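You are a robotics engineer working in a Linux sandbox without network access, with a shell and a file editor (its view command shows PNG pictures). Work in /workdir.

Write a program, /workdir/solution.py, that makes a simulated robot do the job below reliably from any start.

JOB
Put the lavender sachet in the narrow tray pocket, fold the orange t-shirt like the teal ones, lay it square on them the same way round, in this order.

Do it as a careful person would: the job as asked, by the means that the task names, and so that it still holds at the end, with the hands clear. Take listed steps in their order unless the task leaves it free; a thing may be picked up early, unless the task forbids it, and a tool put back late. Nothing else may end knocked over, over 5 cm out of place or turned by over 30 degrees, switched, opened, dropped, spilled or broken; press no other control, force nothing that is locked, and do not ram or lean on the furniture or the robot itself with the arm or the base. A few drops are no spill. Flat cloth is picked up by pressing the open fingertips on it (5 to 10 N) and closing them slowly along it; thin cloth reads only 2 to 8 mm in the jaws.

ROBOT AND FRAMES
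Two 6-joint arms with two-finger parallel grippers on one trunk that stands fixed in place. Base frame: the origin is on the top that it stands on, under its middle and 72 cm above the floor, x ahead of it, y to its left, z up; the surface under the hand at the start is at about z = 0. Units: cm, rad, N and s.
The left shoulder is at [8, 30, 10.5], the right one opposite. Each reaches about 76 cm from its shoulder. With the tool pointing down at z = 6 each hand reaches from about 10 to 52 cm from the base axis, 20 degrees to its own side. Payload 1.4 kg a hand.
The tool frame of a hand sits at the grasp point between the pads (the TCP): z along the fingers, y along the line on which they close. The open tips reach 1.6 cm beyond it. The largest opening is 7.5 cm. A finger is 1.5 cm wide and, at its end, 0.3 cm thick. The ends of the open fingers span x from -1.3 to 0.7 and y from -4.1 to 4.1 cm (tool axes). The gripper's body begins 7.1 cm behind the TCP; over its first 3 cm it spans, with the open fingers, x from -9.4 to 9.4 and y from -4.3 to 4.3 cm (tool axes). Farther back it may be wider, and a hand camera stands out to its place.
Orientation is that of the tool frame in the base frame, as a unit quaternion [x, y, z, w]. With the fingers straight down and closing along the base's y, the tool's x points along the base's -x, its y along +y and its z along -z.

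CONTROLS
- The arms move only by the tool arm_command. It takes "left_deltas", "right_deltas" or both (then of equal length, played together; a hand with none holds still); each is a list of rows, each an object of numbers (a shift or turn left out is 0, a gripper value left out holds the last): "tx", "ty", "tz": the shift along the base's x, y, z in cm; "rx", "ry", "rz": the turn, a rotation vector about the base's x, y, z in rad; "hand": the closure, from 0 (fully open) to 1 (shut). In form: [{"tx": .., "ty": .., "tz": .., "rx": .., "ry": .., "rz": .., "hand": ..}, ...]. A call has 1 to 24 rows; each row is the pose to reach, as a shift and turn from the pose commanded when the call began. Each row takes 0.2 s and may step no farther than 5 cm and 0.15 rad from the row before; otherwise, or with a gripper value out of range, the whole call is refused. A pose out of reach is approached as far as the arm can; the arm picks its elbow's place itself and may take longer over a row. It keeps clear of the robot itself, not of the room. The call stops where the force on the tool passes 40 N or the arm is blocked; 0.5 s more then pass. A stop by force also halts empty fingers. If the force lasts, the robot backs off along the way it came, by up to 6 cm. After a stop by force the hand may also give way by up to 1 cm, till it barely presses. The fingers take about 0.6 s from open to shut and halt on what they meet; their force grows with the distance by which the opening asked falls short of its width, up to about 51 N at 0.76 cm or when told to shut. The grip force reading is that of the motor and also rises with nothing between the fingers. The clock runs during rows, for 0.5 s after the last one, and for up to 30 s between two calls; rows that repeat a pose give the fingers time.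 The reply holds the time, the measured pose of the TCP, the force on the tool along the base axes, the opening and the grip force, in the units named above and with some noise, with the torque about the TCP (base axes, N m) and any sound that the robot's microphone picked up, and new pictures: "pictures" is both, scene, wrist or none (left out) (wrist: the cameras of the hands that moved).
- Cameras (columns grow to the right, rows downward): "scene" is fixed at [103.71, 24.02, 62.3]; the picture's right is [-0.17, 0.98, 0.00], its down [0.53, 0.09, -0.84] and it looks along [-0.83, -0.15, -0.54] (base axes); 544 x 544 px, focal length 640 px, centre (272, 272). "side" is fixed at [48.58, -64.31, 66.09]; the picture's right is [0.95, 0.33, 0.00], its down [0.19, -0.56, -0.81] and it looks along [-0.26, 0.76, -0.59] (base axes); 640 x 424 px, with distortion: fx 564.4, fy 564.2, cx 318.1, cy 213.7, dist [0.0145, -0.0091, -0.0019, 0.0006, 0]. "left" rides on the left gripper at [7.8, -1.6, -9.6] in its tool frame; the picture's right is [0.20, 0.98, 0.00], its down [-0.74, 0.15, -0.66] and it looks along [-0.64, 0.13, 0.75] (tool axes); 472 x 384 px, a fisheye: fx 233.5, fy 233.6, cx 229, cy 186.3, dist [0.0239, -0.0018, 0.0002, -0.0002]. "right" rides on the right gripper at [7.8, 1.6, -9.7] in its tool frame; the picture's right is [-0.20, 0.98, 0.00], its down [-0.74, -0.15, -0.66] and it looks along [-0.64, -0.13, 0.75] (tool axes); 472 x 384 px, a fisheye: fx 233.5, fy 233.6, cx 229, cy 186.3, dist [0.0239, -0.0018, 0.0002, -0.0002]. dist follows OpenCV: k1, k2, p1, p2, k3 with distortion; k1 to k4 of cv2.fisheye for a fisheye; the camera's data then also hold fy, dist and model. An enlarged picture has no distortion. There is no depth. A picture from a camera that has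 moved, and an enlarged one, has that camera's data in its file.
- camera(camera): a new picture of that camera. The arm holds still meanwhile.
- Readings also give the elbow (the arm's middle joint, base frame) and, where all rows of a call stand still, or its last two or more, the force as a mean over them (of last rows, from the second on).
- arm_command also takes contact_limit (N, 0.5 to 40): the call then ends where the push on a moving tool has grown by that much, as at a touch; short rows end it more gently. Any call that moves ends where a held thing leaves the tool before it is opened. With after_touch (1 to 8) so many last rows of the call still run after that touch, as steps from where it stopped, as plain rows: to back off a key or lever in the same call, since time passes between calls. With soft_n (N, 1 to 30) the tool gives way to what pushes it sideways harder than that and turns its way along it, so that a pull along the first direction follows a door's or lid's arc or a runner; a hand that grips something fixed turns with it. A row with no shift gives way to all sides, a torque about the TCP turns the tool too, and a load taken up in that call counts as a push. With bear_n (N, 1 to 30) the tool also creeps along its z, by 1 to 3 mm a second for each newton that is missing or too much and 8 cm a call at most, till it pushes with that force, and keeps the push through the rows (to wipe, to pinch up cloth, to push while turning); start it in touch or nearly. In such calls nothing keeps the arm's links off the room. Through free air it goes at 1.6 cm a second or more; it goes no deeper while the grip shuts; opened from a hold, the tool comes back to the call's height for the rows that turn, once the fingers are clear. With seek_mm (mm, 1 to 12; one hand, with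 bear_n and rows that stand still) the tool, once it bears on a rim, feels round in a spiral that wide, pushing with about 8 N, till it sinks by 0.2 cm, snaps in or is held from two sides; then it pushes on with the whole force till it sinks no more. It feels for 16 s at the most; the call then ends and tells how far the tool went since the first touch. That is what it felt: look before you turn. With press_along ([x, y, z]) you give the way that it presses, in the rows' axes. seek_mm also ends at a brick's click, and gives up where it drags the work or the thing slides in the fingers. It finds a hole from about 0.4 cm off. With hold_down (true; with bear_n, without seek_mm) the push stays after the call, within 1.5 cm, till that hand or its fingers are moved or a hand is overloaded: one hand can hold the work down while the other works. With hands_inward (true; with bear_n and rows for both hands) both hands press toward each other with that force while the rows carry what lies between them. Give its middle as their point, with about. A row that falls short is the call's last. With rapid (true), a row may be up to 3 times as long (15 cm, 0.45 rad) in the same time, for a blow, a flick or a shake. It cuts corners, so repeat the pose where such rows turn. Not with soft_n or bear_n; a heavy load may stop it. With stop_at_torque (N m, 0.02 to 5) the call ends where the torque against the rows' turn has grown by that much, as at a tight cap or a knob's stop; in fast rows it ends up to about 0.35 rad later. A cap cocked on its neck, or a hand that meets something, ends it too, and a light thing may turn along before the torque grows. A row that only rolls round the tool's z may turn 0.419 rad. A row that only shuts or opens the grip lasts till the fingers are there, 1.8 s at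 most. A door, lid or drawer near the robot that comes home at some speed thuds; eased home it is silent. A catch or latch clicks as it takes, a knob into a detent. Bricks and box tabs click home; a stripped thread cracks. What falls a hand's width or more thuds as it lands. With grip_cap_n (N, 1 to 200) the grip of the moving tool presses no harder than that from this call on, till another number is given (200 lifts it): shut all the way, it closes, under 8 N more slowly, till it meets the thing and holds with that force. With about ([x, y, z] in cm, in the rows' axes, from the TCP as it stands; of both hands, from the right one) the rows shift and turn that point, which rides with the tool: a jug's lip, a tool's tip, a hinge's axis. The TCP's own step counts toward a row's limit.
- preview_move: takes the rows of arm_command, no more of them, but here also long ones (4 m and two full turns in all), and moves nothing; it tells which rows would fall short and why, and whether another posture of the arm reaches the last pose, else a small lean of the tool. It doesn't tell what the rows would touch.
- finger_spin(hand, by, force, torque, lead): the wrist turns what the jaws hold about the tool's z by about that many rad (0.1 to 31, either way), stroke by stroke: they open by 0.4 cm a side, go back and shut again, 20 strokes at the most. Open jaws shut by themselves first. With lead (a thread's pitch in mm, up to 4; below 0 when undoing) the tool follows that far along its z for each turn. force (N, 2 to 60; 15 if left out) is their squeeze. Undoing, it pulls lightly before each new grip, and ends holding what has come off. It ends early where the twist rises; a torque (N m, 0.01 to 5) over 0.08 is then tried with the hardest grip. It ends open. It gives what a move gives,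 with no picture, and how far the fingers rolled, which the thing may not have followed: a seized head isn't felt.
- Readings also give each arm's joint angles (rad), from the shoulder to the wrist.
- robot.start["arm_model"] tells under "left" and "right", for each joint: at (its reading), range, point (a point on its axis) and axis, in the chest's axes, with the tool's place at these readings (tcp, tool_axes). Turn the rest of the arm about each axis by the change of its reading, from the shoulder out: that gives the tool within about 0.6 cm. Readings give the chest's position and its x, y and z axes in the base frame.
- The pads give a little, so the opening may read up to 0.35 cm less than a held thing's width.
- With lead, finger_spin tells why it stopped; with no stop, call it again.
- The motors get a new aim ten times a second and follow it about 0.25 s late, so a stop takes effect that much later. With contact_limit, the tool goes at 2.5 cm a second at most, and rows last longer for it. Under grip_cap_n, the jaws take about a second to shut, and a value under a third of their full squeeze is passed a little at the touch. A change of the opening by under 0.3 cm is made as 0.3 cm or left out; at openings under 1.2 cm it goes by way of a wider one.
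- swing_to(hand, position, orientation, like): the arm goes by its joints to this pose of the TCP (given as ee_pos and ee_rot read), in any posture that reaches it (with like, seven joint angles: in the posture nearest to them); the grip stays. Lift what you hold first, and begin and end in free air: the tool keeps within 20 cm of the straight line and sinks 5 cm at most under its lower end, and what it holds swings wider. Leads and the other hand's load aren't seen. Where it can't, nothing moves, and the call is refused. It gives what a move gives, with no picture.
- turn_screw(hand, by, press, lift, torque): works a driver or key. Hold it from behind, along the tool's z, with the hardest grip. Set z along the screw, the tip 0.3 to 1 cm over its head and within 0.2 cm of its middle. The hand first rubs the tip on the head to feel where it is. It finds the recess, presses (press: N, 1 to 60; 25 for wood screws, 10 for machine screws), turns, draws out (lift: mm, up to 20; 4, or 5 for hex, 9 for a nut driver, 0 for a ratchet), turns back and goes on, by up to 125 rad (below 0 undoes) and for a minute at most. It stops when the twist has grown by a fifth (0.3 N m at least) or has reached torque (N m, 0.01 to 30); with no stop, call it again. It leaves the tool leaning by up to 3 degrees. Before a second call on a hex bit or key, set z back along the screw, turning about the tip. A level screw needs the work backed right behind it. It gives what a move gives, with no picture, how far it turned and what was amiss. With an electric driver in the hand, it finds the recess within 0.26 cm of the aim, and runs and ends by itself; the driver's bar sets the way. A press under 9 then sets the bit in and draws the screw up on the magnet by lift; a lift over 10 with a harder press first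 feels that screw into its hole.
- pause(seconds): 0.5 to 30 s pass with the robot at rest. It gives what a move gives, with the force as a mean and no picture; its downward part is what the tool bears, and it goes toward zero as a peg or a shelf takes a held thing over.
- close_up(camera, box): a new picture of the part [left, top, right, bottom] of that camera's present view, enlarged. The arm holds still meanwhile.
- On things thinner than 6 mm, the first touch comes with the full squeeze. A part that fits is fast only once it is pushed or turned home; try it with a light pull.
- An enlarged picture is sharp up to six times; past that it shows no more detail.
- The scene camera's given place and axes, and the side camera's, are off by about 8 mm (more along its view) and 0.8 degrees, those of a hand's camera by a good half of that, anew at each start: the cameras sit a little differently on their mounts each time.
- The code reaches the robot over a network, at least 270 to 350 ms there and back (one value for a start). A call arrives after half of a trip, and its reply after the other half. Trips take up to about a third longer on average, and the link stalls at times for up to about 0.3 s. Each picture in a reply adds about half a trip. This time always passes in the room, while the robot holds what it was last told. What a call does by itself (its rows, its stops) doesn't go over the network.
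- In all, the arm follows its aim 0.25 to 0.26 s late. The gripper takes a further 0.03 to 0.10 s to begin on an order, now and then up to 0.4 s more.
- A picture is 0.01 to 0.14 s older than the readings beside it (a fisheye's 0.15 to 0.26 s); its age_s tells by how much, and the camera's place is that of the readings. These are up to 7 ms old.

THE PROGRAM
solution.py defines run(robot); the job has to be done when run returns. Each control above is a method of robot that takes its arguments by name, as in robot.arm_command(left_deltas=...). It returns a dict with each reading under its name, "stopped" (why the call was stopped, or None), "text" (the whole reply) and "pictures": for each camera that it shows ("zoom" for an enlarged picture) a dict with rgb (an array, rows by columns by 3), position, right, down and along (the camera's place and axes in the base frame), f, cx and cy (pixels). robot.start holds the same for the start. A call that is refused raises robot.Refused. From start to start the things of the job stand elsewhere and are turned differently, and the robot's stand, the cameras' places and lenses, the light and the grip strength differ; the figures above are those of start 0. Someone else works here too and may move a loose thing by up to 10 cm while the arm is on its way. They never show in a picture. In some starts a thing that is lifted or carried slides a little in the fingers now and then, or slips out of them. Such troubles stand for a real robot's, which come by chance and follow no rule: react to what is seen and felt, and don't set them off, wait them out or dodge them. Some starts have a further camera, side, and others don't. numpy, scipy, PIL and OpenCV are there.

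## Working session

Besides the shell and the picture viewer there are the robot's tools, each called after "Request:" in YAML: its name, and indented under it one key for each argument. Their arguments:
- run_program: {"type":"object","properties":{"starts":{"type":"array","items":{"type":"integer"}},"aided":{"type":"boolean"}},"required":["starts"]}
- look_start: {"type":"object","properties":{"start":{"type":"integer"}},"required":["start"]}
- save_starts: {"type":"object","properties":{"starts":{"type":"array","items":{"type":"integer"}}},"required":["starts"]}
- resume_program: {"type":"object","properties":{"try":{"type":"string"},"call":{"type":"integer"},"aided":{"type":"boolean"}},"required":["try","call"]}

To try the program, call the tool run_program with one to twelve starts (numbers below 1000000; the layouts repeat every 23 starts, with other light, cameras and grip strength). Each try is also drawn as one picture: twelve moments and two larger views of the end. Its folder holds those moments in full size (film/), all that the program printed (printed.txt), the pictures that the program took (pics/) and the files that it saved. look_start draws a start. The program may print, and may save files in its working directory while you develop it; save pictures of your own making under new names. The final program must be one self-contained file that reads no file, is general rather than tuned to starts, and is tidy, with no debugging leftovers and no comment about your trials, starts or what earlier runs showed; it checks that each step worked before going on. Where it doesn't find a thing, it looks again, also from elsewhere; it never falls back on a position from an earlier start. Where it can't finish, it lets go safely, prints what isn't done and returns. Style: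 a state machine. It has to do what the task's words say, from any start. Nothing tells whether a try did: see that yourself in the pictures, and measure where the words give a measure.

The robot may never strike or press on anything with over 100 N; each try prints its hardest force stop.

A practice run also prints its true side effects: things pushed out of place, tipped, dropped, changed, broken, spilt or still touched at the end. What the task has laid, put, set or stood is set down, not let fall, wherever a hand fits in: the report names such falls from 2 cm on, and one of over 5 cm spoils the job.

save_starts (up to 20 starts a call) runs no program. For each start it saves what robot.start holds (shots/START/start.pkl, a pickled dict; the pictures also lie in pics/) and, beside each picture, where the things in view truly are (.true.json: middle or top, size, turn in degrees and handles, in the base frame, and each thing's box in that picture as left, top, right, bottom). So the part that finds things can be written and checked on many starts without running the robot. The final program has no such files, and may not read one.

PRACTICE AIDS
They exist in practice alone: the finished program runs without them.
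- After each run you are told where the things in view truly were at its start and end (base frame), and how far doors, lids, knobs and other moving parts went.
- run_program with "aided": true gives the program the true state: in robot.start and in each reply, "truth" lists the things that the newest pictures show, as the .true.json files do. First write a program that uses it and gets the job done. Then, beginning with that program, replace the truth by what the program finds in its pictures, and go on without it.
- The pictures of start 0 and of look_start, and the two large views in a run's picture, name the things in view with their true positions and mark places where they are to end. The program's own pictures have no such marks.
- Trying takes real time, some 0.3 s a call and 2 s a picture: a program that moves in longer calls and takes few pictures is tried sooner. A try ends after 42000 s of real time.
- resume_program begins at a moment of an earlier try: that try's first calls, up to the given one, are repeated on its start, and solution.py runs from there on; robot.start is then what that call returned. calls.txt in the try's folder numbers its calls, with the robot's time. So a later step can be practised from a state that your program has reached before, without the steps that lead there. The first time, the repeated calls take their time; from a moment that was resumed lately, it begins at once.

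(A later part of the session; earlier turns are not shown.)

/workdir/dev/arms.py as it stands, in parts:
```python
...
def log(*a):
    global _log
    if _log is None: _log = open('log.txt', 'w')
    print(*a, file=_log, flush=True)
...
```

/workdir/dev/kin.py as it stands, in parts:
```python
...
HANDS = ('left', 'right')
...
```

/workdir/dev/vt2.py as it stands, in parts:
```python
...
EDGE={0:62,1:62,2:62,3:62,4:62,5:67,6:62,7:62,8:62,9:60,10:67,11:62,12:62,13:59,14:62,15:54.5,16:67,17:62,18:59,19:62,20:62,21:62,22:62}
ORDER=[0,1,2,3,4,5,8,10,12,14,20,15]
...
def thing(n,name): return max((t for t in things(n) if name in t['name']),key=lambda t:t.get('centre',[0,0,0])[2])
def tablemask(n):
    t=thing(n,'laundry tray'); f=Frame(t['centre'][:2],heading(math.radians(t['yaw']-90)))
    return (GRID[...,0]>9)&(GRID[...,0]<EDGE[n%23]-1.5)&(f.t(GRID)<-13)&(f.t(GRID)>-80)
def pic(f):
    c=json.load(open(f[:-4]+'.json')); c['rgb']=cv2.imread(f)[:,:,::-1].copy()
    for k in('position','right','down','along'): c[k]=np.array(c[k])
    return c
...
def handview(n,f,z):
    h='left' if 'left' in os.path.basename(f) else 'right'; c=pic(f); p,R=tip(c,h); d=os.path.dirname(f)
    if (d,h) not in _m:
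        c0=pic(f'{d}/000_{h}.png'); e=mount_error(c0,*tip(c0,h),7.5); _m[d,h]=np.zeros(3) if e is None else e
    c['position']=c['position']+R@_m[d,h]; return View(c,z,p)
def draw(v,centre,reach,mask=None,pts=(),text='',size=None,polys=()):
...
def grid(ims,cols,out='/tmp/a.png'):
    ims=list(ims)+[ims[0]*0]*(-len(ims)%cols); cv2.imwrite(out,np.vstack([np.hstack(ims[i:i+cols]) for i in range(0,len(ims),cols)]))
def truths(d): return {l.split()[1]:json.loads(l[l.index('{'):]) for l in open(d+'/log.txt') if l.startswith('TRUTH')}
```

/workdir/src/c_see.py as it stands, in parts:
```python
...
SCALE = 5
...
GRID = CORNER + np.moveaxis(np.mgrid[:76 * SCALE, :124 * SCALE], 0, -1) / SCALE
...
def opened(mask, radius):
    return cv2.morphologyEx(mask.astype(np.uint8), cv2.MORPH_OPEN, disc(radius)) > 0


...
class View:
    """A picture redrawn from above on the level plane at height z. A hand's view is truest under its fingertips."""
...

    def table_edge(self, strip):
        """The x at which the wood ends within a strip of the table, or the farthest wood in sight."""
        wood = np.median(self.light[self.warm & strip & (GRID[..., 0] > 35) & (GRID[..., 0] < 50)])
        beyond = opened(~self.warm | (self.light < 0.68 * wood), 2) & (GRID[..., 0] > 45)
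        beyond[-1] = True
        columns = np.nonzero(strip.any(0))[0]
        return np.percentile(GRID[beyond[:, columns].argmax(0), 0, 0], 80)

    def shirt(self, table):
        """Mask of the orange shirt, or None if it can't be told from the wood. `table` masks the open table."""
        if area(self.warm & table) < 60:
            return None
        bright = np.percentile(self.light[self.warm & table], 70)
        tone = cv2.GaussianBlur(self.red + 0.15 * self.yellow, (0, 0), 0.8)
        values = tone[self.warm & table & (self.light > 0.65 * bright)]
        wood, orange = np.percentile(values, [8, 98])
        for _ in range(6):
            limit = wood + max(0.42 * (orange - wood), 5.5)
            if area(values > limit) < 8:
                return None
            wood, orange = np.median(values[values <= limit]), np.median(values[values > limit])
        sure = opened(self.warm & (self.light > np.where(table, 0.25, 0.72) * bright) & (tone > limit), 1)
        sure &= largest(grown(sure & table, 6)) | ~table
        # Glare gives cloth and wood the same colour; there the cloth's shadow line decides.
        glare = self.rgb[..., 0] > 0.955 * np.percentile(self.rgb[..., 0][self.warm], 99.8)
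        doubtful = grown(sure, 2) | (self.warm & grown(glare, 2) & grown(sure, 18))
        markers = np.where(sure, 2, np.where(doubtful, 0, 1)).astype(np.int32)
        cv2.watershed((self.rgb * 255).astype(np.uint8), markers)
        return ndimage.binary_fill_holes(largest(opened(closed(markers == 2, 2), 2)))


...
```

View /tmp/a.png

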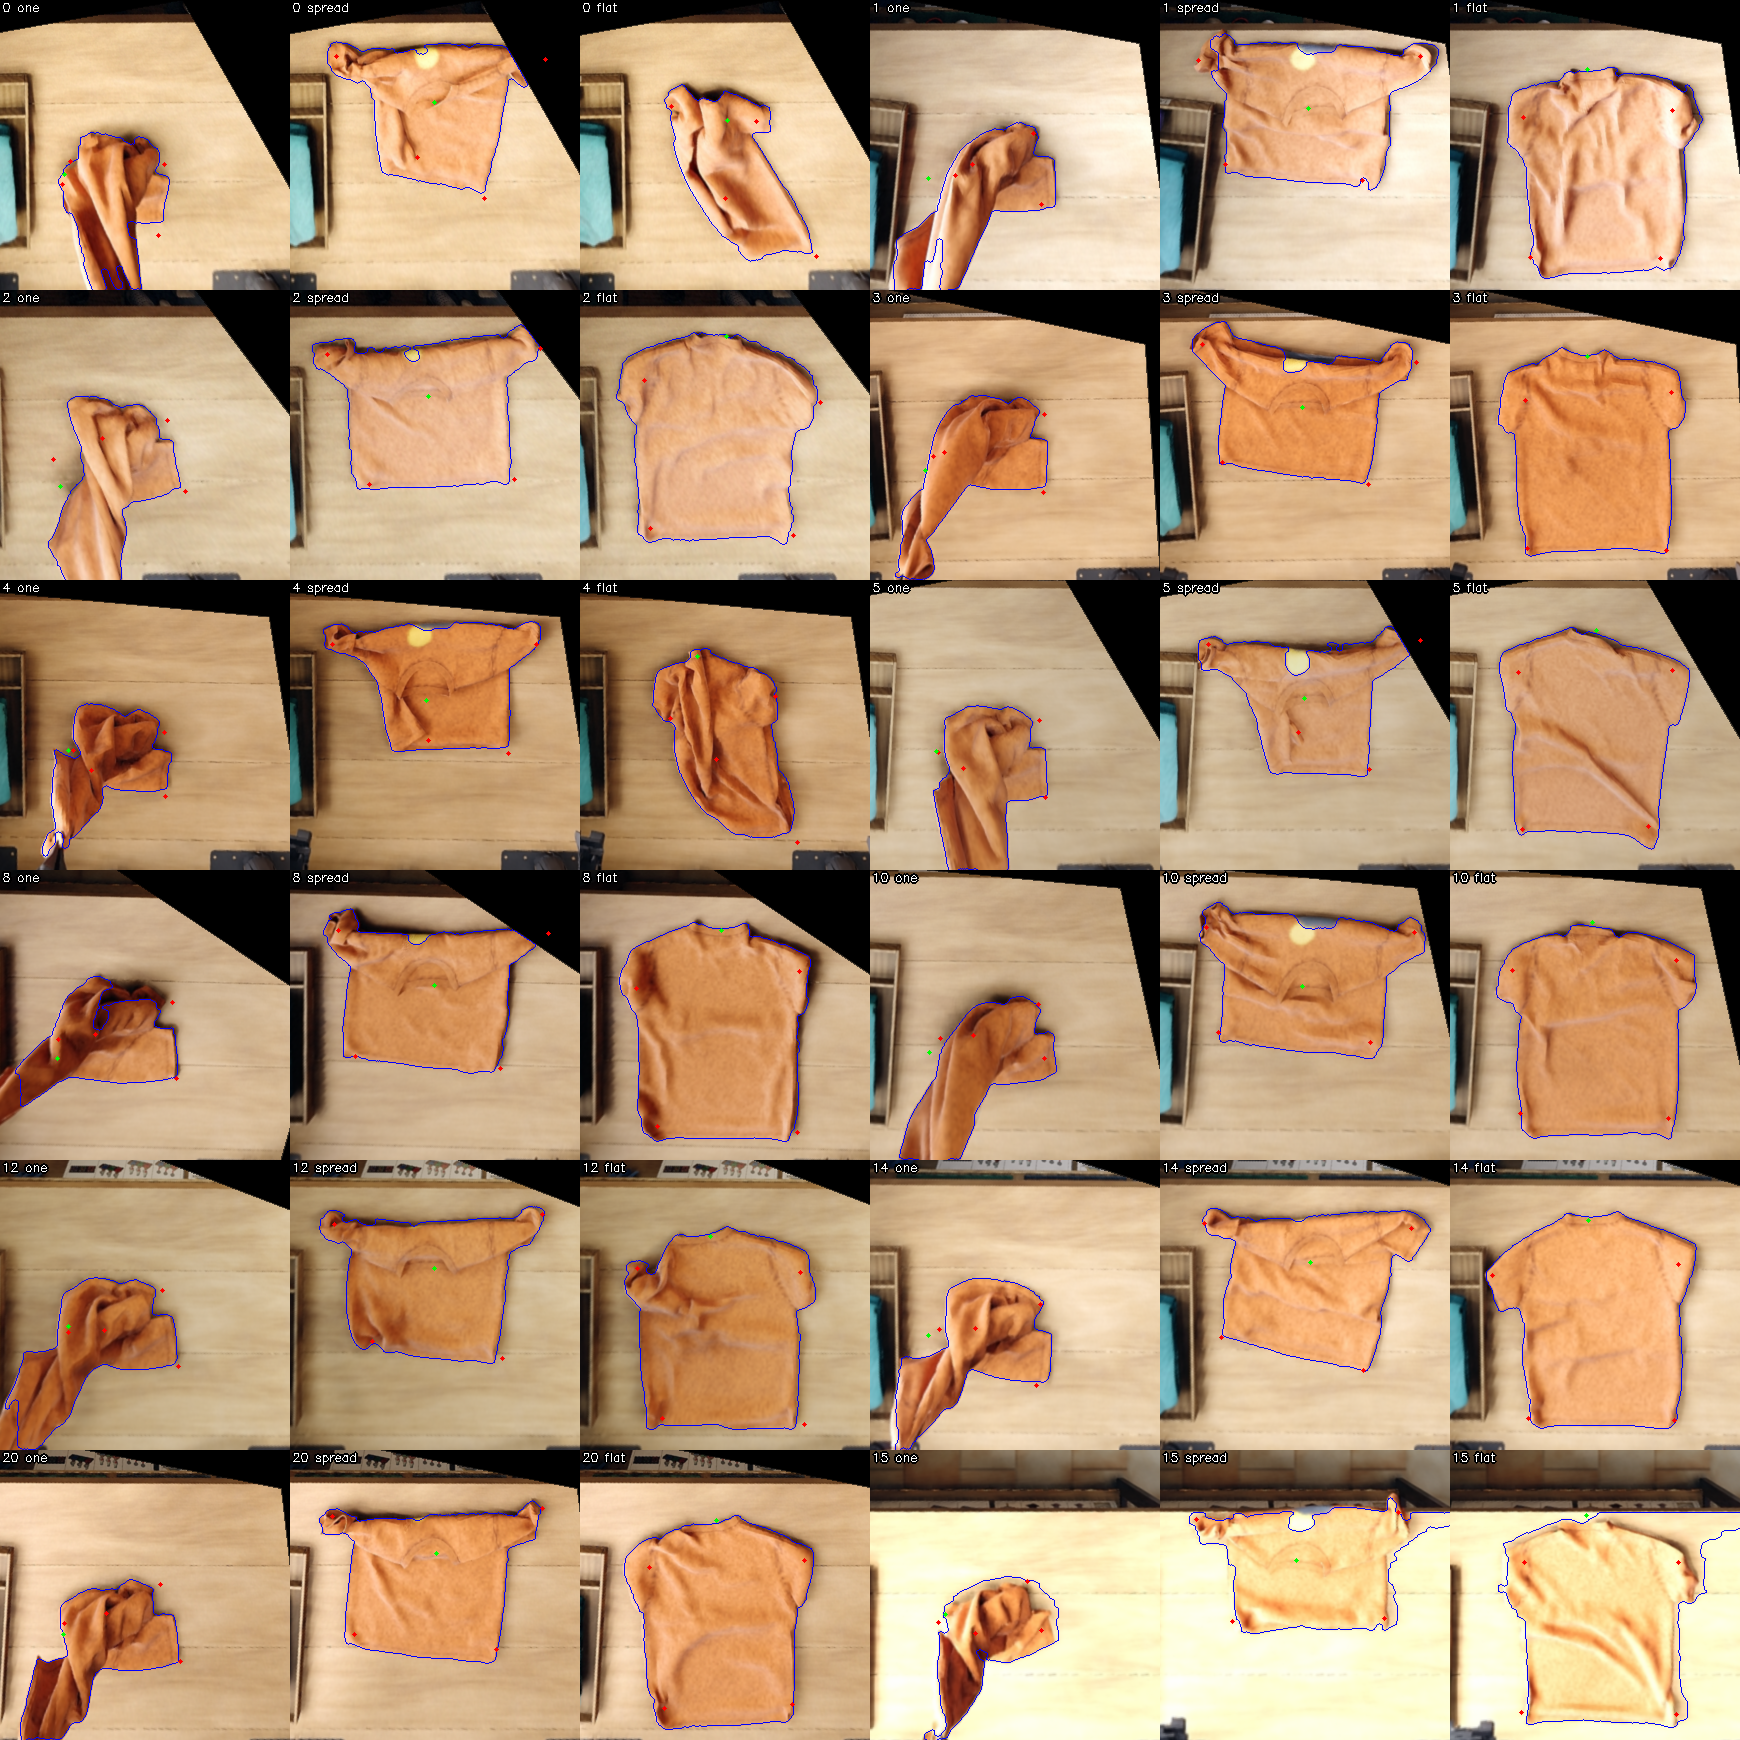

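```bash
cd /workdir && cat > /tmp/t2.py <<'E'
exec(open('/workdir/dev/vt2.py').read())
for n in list(range(25))+[46]:
    v=View(pic(f'shots/{n}/pics/000_scene.png'),0.3); tm=tablemask(n)&v.warm
    r=v.rgb[tm]; print(n,np.round(np.median(r,0)*255),'R99.8',round(np.percentile(r[:,0],99.8)*255),'R80',round(np.percentile(r[:,0],80)*255),end=' | ' if n%2==0 else '\n')
n=15; d=f'runs/013_start{n}'; zs=sorted(glob.glob(d+'/pics/*_zoom.png'))
sc=lambda k: f"{d}/pics/{int(os.path.basename(zs[k])[:3])-1:03d}_scene.png"
v=View(pic(sc(2)),0.3)
def g(a,lo,hi): return cv2.applyColorMap((np.clip((a-lo)/(hi-lo),0,1)*255).astype(np.uint8)[::-1,::-1][:,150:],cv2.COLORMAP_TURBO)
R,G,B=np.moveaxis(v.rgb,-1,0)
grid([(v.rgb*255).astype(np.uint8)[::-1,::-1,::-1][:,150:].copy(),g(v.red,-10,30),g(v.yellow,0,60),g(v.red+.15*v.yellow,-5,30),g(G,.5,1),g(B/(G+1e-3),.5,1)],3)
E
python /tmp/t2.py
```

```text
0 [227. 191. 143.] R99.8 255 R80 244 | 1 [221. 198. 169.] R99.8 255 R80 242
2 [217. 191. 155.] R99.8 253 R80 234 | 3 [213. 170. 126.] R99.8 255 R80 226
4 [183. 142.  96.] R99.8 244 R80 199 | 5 [199. 173. 140.] R99.8 223 R80 206
6 [242. 211. 163.] R99.8 255 R80 254 | 7 [194. 168. 127.] R99.8 230 R80 206
8 [194. 163. 130.] R99.8 241 R80 210 | 9 [200. 163. 124.] R99.8 231 R80 212
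10 [202. 171. 137.] R99.8 234 R80 212 | 11 [230. 201. 165.] R99.8 255 R80 239
12 [181. 151. 111.] R99.8 220 R80 200 | 13 [213. 176. 129.] R99.8 250 R80 223
14 [219. 186. 147.] R99.8 255 R80 229 | 15 [255. 248. 199.] R99.8 255 R80 255
16 [195. 177. 147.] R99.8 234 R80 207 | 17 [221. 193. 156.] R99.8 252 R80 230
18 [213. 188. 154.] R99.8 247 R80 224 | 19 [216. 194. 160.] R99.8 247 R80 226
20 [215. 177. 136.] R99.8 246 R80 223 | 21 [195. 165. 125.] R99.8 237 R80 210
22 [221. 193. 155.] R99.8 250 R80 233 | 23 [208. 166. 127.] R99.8 245 R80 220
24 [220. 201. 173.] R99.8 245 R80 226 | 46 [216. 185. 151.] R99.8 250 R80 226 | 
```

View /tmp/a.png

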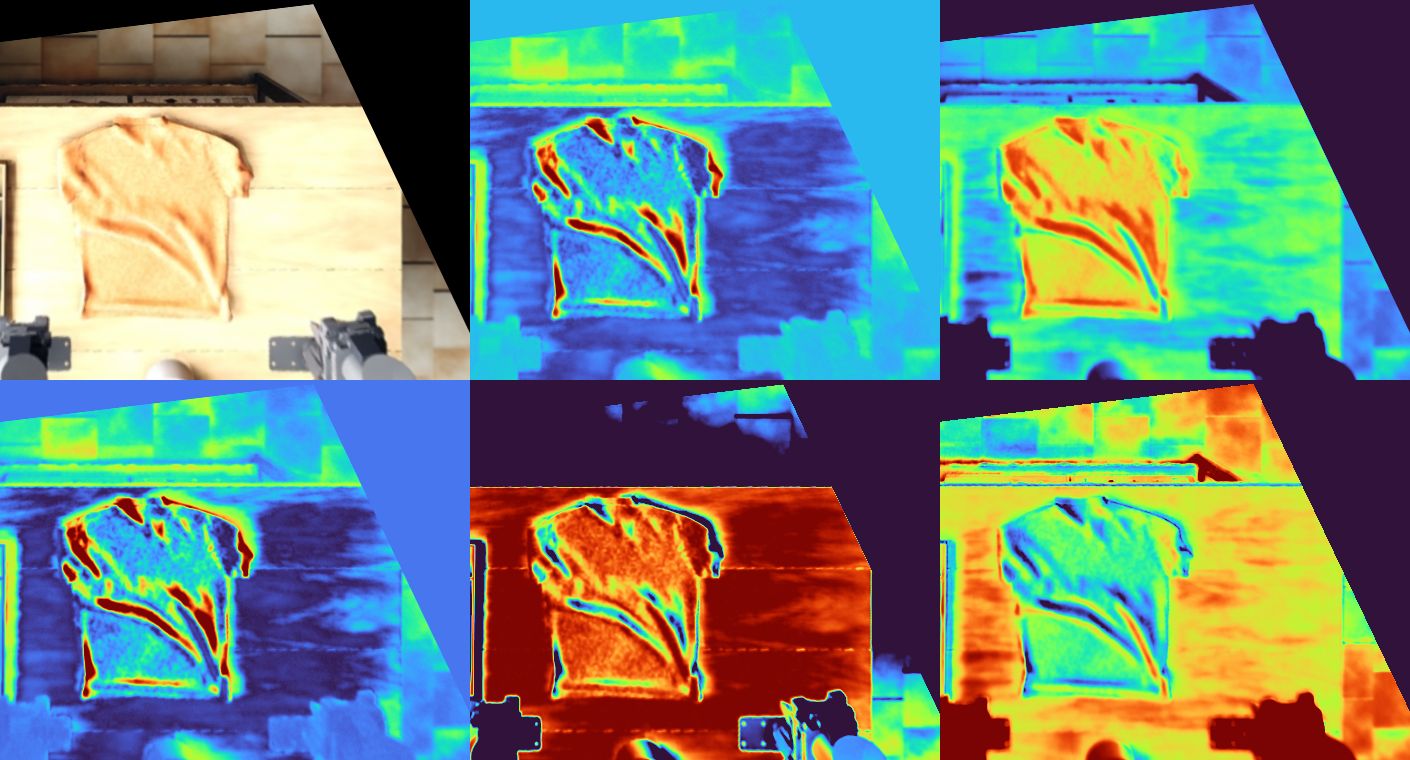

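```bash
cd /workdir && python - <<'E'
s=open('src/c_see.py').read()
s=s.replace("""        tone = cv2.GaussianBlur(self.red + 0.15 * self.yellow, (0, 0), 0.8)
""","""        clipped = np.mean(self.rgb[self.warm & table, 0] > 0.99) ** 2
        tone = cv2.GaussianBlur((1 - 0.7 * clipped) * self.red + (0.15 + 0.55 * clipped) * self.yellow, (0, 0), 0.8)
""")
open('src/c_see.py','w').write(s)
E
cat > /tmp/t1.py <<'E'
exec(open('/workdir/dev/vt2.py').read())
ims=[]
for n in ORDER:
    d=f'runs/013_start{n}'; T=truths(d); zs=sorted(glob.glob(d+'/pics/*_zoom.png')); tm=tablemask(n)
    no=lambda f:int(os.path.basename(f)[:3])
    L,Rr=(sorted(glob.glob(d+f'/pics/*_{h}.png')) for h in HANDS)
    first=[f for f in L if no(f)<no(zs[0])][-1]; second=[f for f in Rr if no(f)>no(zs[0])][0]
    hl=[f for f in L if no(f)>no(zs[1])][0]; hr=[f for f in Rr if no(f)>no(zs[1])][0]
    for f,tag,k in ((first,'start',2),(second,'one',3),(hl,'spread',1),(hr,'spread',0)):
        v=handview(n,f,0.2); m=v.shirt(tm); p=T[tag]['own_corners'][k]
        ims.append(draw(v,p,14,m,[(p,(0,0,255))],f'{n} {tag}',size=210))
grid(ims,8)
ims=[]
for n,k in ((15,0),(15,1),(15,2),(15,5),(15,7),(1,2),(0,1),(20,2)):
    d=f'runs/013_start{n}'; zs=sorted(glob.glob(d+'/pics/*_zoom.png')); tm=tablemask(n)
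    v=View(pic(f"{d}/pics/{no(zs[k])-1:03d}_scene.png"),0.3); m=v.shirt(tm)
    ims.append(draw(v,np.array([36,GRID[m][:,1].mean()]),29,m,[],f'{n} {k}',size=210))
grid(ims,8,'/tmp/b.png'); cv2.imwrite('/tmp/a.png',np.vstack([cv2.imread('/tmp/a.png'),cv2.imread('/tmp/b.png')]))
E
python /tmp/t1.py
```

```text
(no output)
```

View /tmp/a.png

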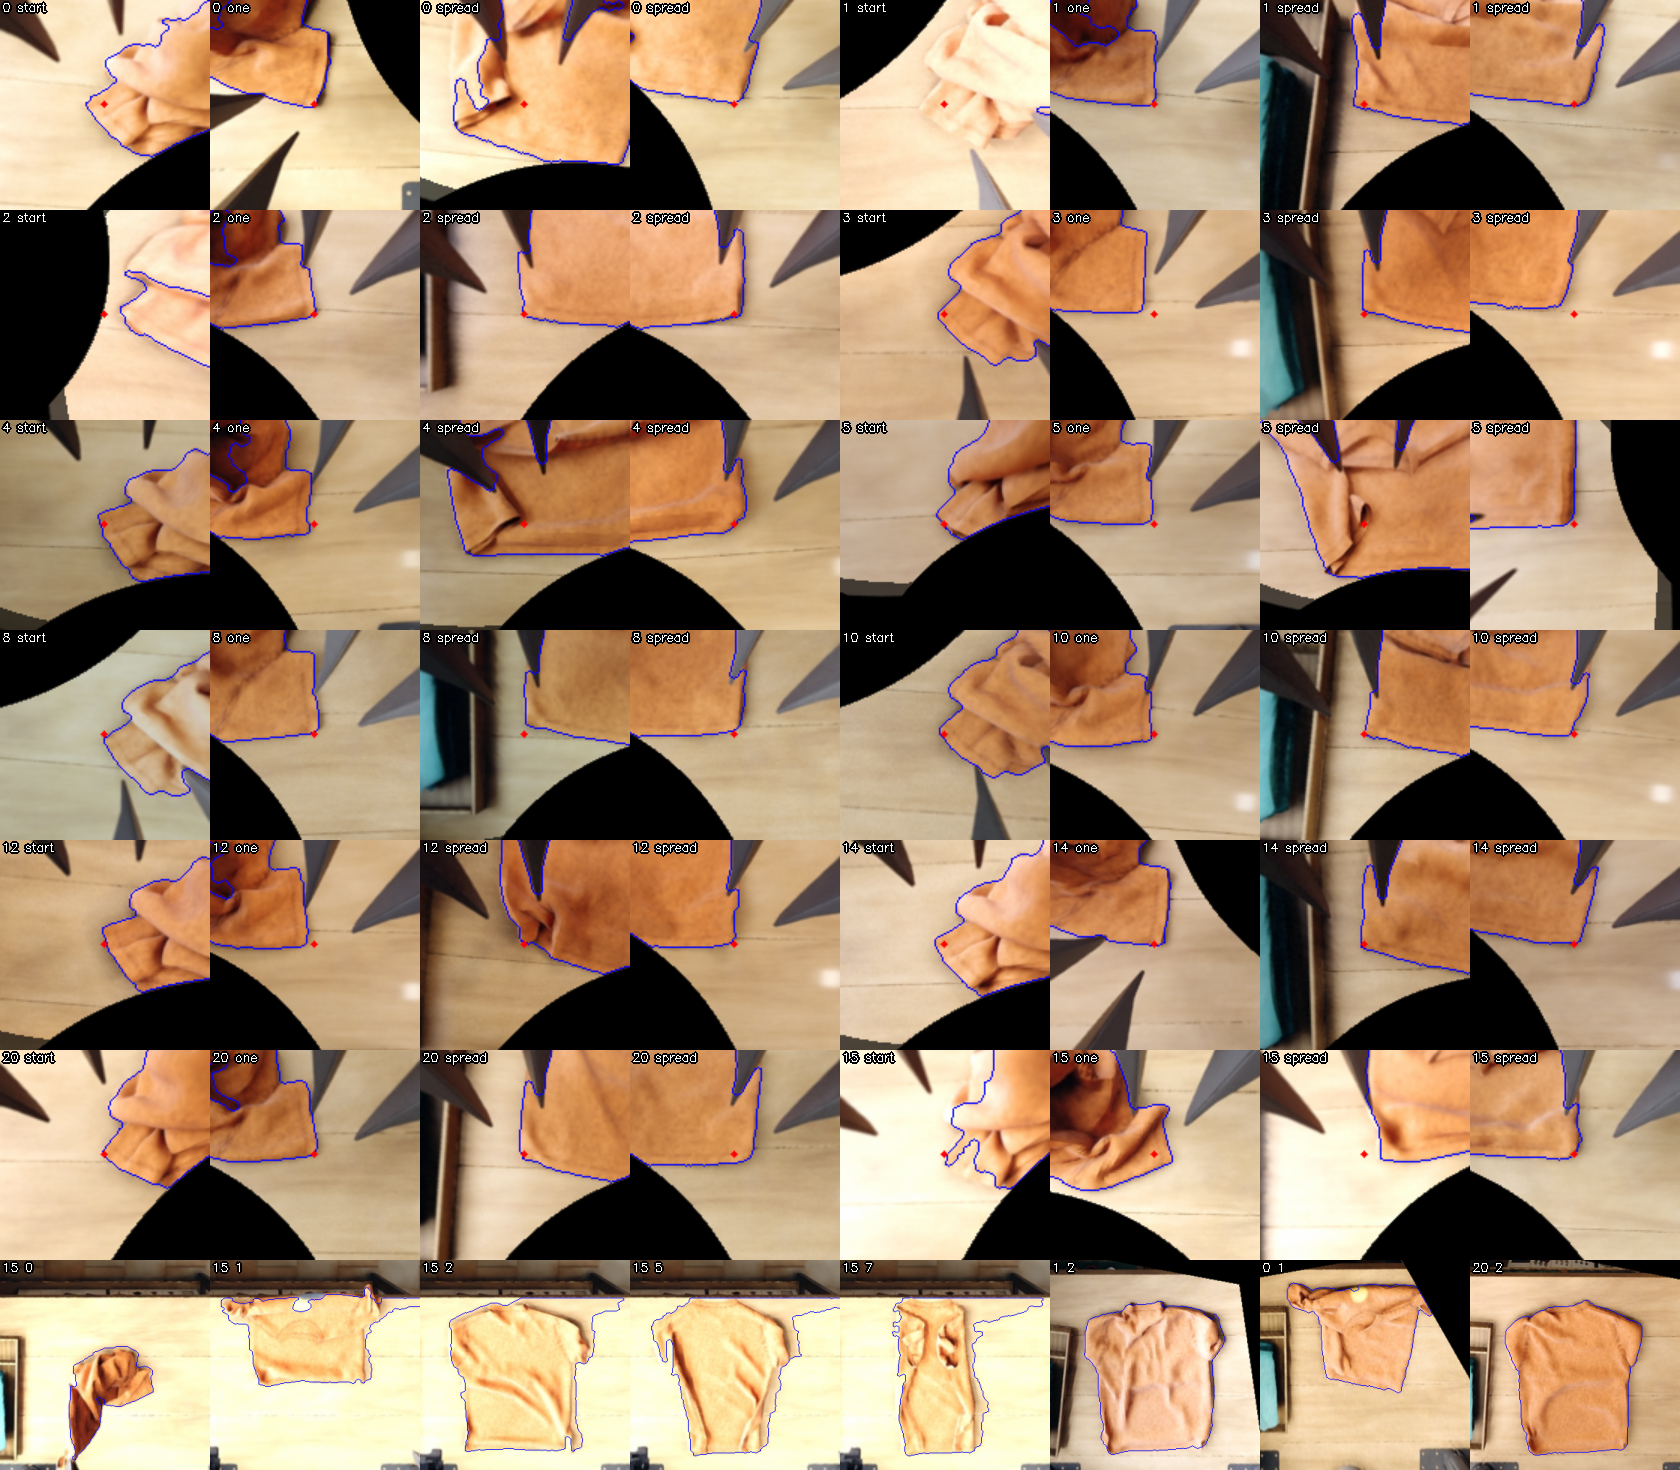

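```bash
cd /workdir && cat > /tmp/t2.py <<'E'
exec(open('/workdir/dev/vt2.py').read())
no=lambda f:int(os.path.basename(f)[:3])
ims=[]
for n,k in ((15,0),(15,1),(15,2),(15,7)):
    d=f'runs/013_start{n}'; zs=sorted(glob.glob(d+'/pics/*_zoom.png')); table=tablemask(n)
    self=v=View(pic(f"{d}/pics/{no(zs[k])-1:03d}_scene.png"),0.3)
    bright = np.percentile(self.light[self.warm & table], 70)
    clipped = np.mean(self.rgb[self.warm & table, 0] > 0.99) ** 2
    tone = cv2.GaussianBlur((1 - 0.7 * clipped) * self.red + (0.15 + 0.55 * clipped) * self.yellow, (0, 0), 0.8)
    values = tone[self.warm & table & (self.light > 0.65 * bright)]
    wood, orange = np.percentile(values, [8, 98])
    for _ in range(6):
        limit = wood + max(0.42 * (orange - wood), 5.5)
        wood, orange = np.median(values[values <= limit]), np.median(values[values > limit])
    print(clipped,wood,orange,limit,bright)
    def g(a,lo,hi): return cv2.applyColorMap((np.clip((a-lo)/(hi-lo),0,1)*255).astype(np.uint8)[::-1,::-1][50:,200:540],cv2.COLORMAP_TURBO)
    ims+=[(v.rgb*255).astype(np.uint8)[::-1,::-1,::-1][50:,200:540].copy(),g(tone,wood-8,orange+8),g((tone>limit)*1.,0,1),g(v.yellow,10,50),g(v.rgb[...,2],.4,1)]
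grid(ims,5)
E
python /tmp/t2.py
```

```text
0.6996682676522589 8.670616455335253 32.51711520687432 18.646563358374518 98.809814
0.8129843696909365 8.919342627810872 23.98628709752765 15.247459305091919 98.931885
0.7005948184954791 7.87744539083182 19.68255101702337 13.378144535137519 98.69995
0.6960056098119946 7.582843214983882 21.594498977354483 13.468840154616652 98.85254
```

View /tmp/a.png

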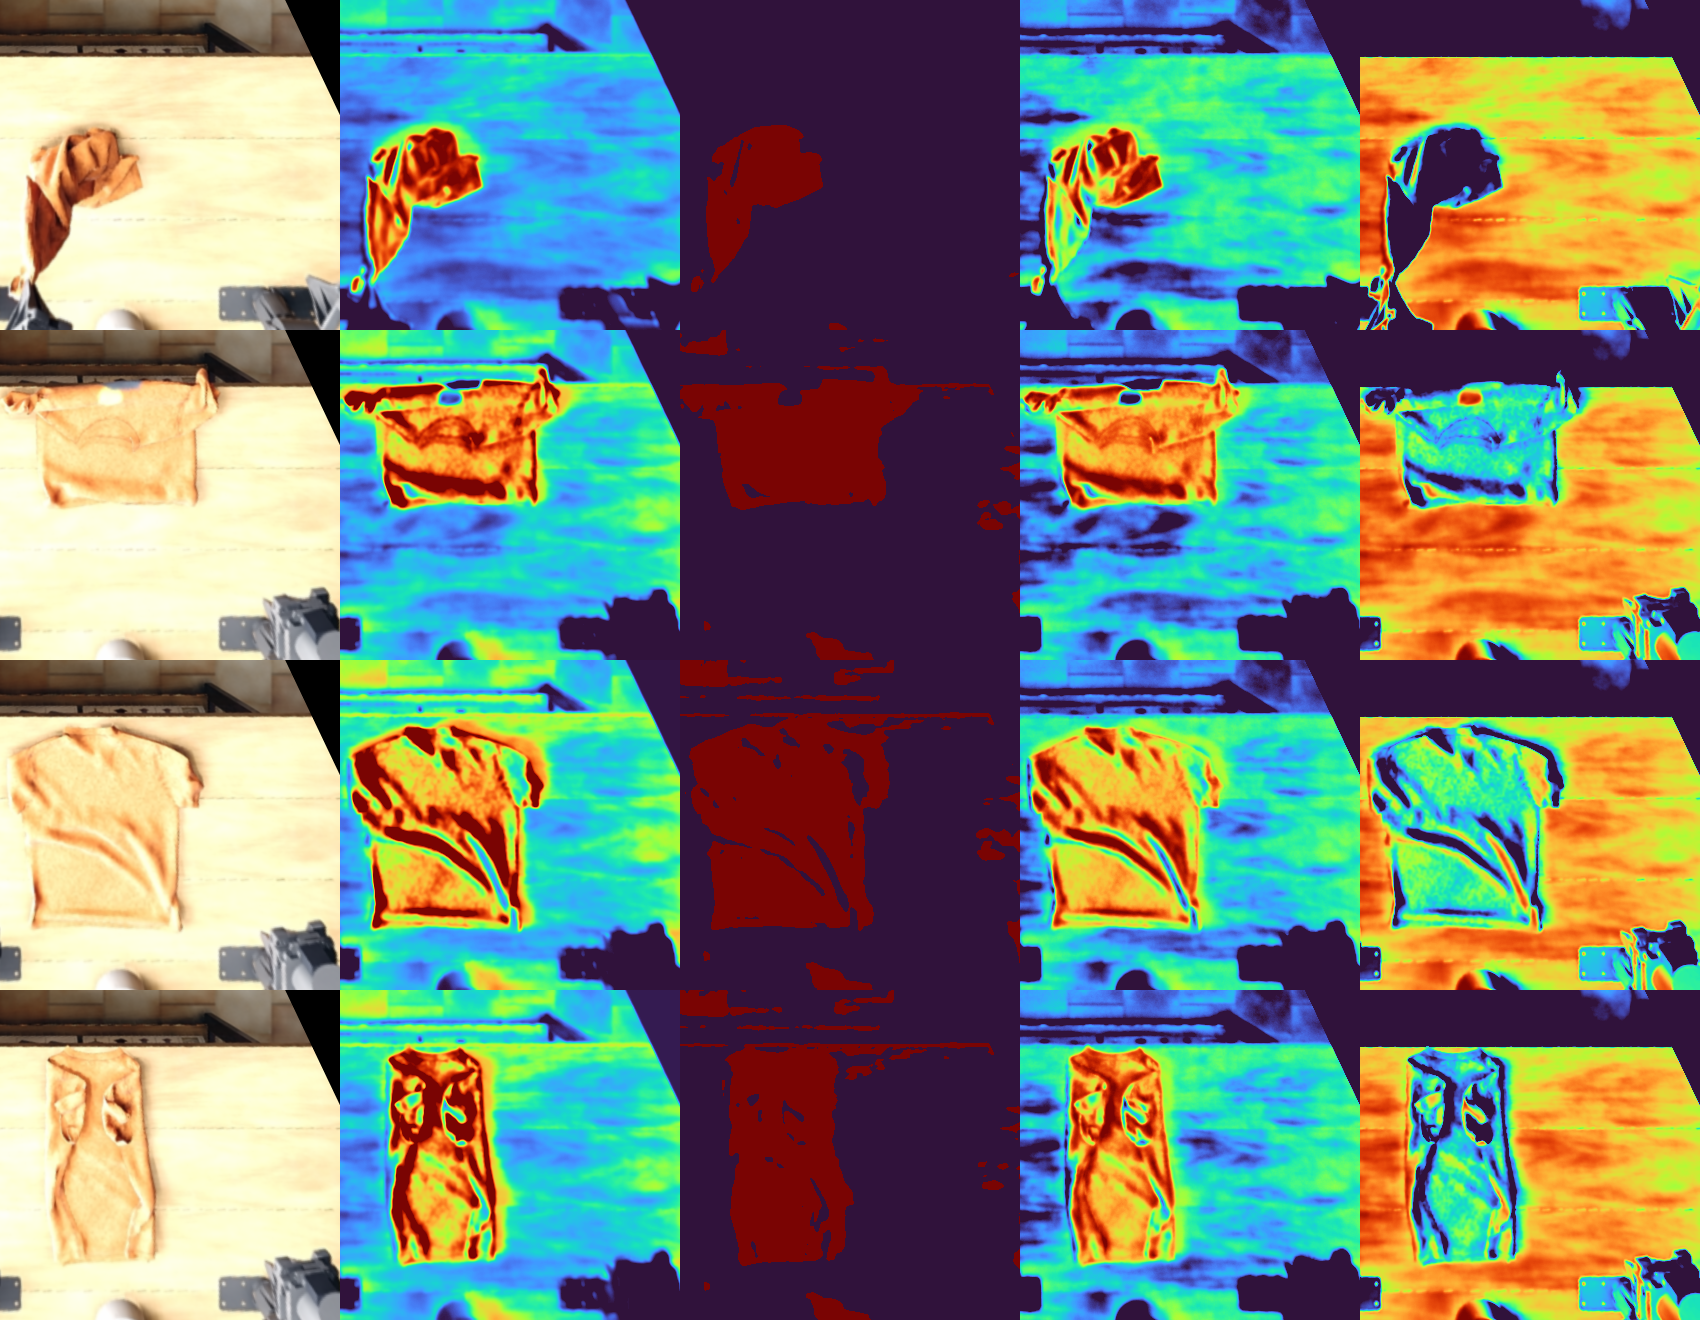

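```bash
cd /workdir && python - <<'E'
s=open('src/c_see.py').read()
s=s.replace("""        clipped = np.mean(self.rgb[self.warm & table, 0] > 0.99) ** 2
        tone = cv2.GaussianBlur((1 - 0.7 * clipped) * self.red + (0.15 + 0.55 * clipped) * self.yellow, (0, 0), 0.8)
""","""        clipped = np.clip(2 * np.mean(self.rgb[self.warm & table, 0] > 0.99) - 0.7, 0, 1)
        tone = cv2.GaussianBlur((1 - 0.8 * clipped) * self.red + (0.15 + 0.65 * clipped) * self.yellow, (0, 0), 0.8)
""").replace("max(0.42 * (orange - wood), 5.5)","max((0.42 + 0.3 * clipped) * (orange - wood), 5.5)")
open('src/c_see.py','w').write(s)
E
cat > /tmp/t1.py <<'E'
exec(open('/workdir/dev/vt2.py').read())
ims=[];no=lambda f:int(os.path.basename(f)[:3])
for n,k in ((15,0),(15,1),(15,2),(15,5),(15,7),(15,8)):
    d=f'runs/013_start{n}'; zs=sorted(glob.glob(d+'/pics/*_zoom.png')); tm=tablemask(n)
    v=View(pic(f"{d}/pics/{no(zs[k])-1:03d}_scene.png"),0.3); m=v.shirt(tm)
    ims.append(draw(v,np.array([36,GRID[m][:,1].mean()]),29,m,[],f'{n} {k}',size=280))
for n in (12,14,20,9,13,18,15,5,16,6,7,21):
    v=View(pic(f'shots/{n}/pics/000_scene.png'),0.0); ty=thing(n,'laundry tray')['centre'][1]
    strip=abs(GRID[...,1]-(ty-28))<12
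    e=v.table_edge(strip); ims.append(draw(v,np.array([58,ty-28]),18,None,[((e,ty-28),(0,0,255)),((EDGE[n],ty-30),(0,255,0))],f'{n} {e:.1f}',size=280))
grid(ims,6)
E
python /tmp/t1.py
```

```text
(no output)
```

View /tmp/a.png

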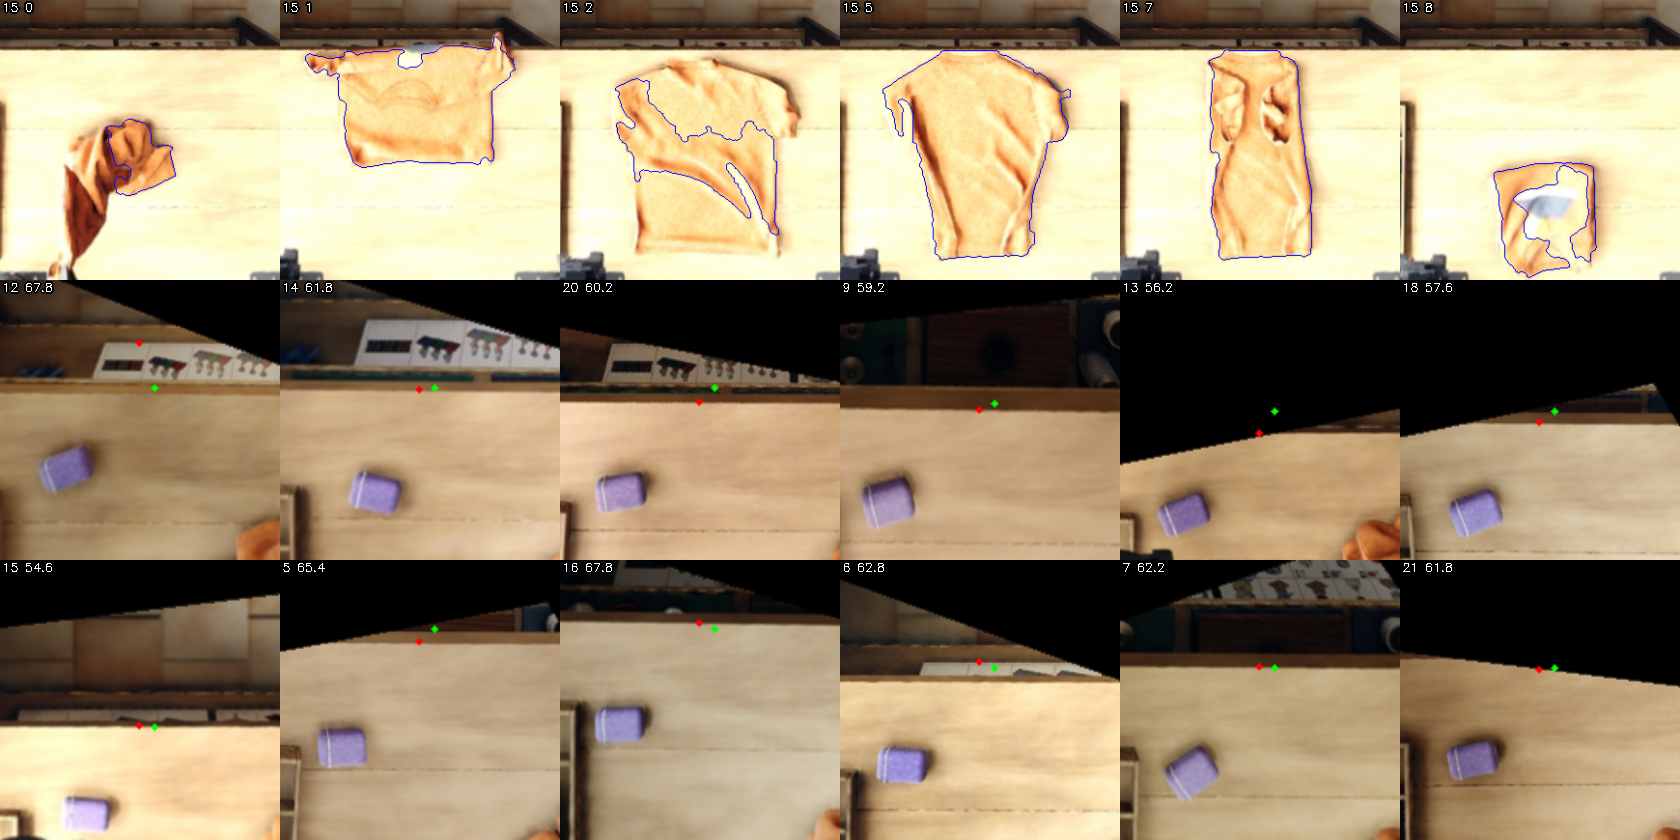

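```bash
cd /workdir && python - <<'E'
s=open('src/c_see.py').read()
s=s.replace("max((0.42 + 0.3 * clipped) * (orange - wood), 5.5)","max(0.42 * (orange - wood), 5.5)")
s=s.replace("""        sure = opened(self.warm & (self.light > np.where""","""        limit += 0.22 * clipped * (orange - wood)
        sure = opened(self.warm & (self.light > np.where""")
a=s.index("    def table_edge"); b=s.index("    def shirt")
s=s[:a]+'''    def table_edge(self, y):
        """The x at which the table top ends around this y, or else the farthest x in sight."""
        strip = abs(GRID[0, :, 1] - y) < 14
        light, seen = np.log(self.light[:, strip] + 5), self.seen[:, strip]
        for row in range(47 * SCALE, len(GRID) - SCALE):
            columns = seen[row + SCALE]
            if columns.sum() < 3 * SCALE:
                break
            before, after = np.median(light[row - 6:row, columns], 0), light[row + 1:row + SCALE, columns].max(0)
            if np.median(before - after) > 0.1:
                break
        return GRID[row, 0, 0]

'''+s[b:]
open('src/c_see.py','w').write(s)
E
sed -i 's/e=v.table_edge(strip)/e=v.table_edge(ty-30)/' /tmp/t1.py; cat >> /tmp/t1.py <<'E'
print([(n,round(View(pic(f'shots/{n}/pics/000_scene.png'),0.0).table_edge(thing(n,'laundry tray')['centre'][1]-30)-EDGE[n%23],1)) for n in list(range(25))+[46]])
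E
python /tmp/t1.py | sed 's/np.float64//g'
```

```text
[(0, (0.0)), (1, (-1.6)), (2, (-1.0)), (3, (-1.4)), (4, (0.2)), (5, (-2.0)), (6, (-2.0)), (7, (-0.2)), (8, (-0.6)), (9, (-1.2)), (10, (-1.8)), (11, (-2.2)), (12, (-0.8)), (13, (-3.0)), (14, (-0.6)), (15, (-0.3)), (16, (0.4)), (17, (0.0)), (18, (-1.8)), (19, (-0.4)), (20, (-2.2)), (21, (0.0)), (22, (-0.4)), (23, (-0.2)), (24, (-2.4)), (46, (-2.2))]
```

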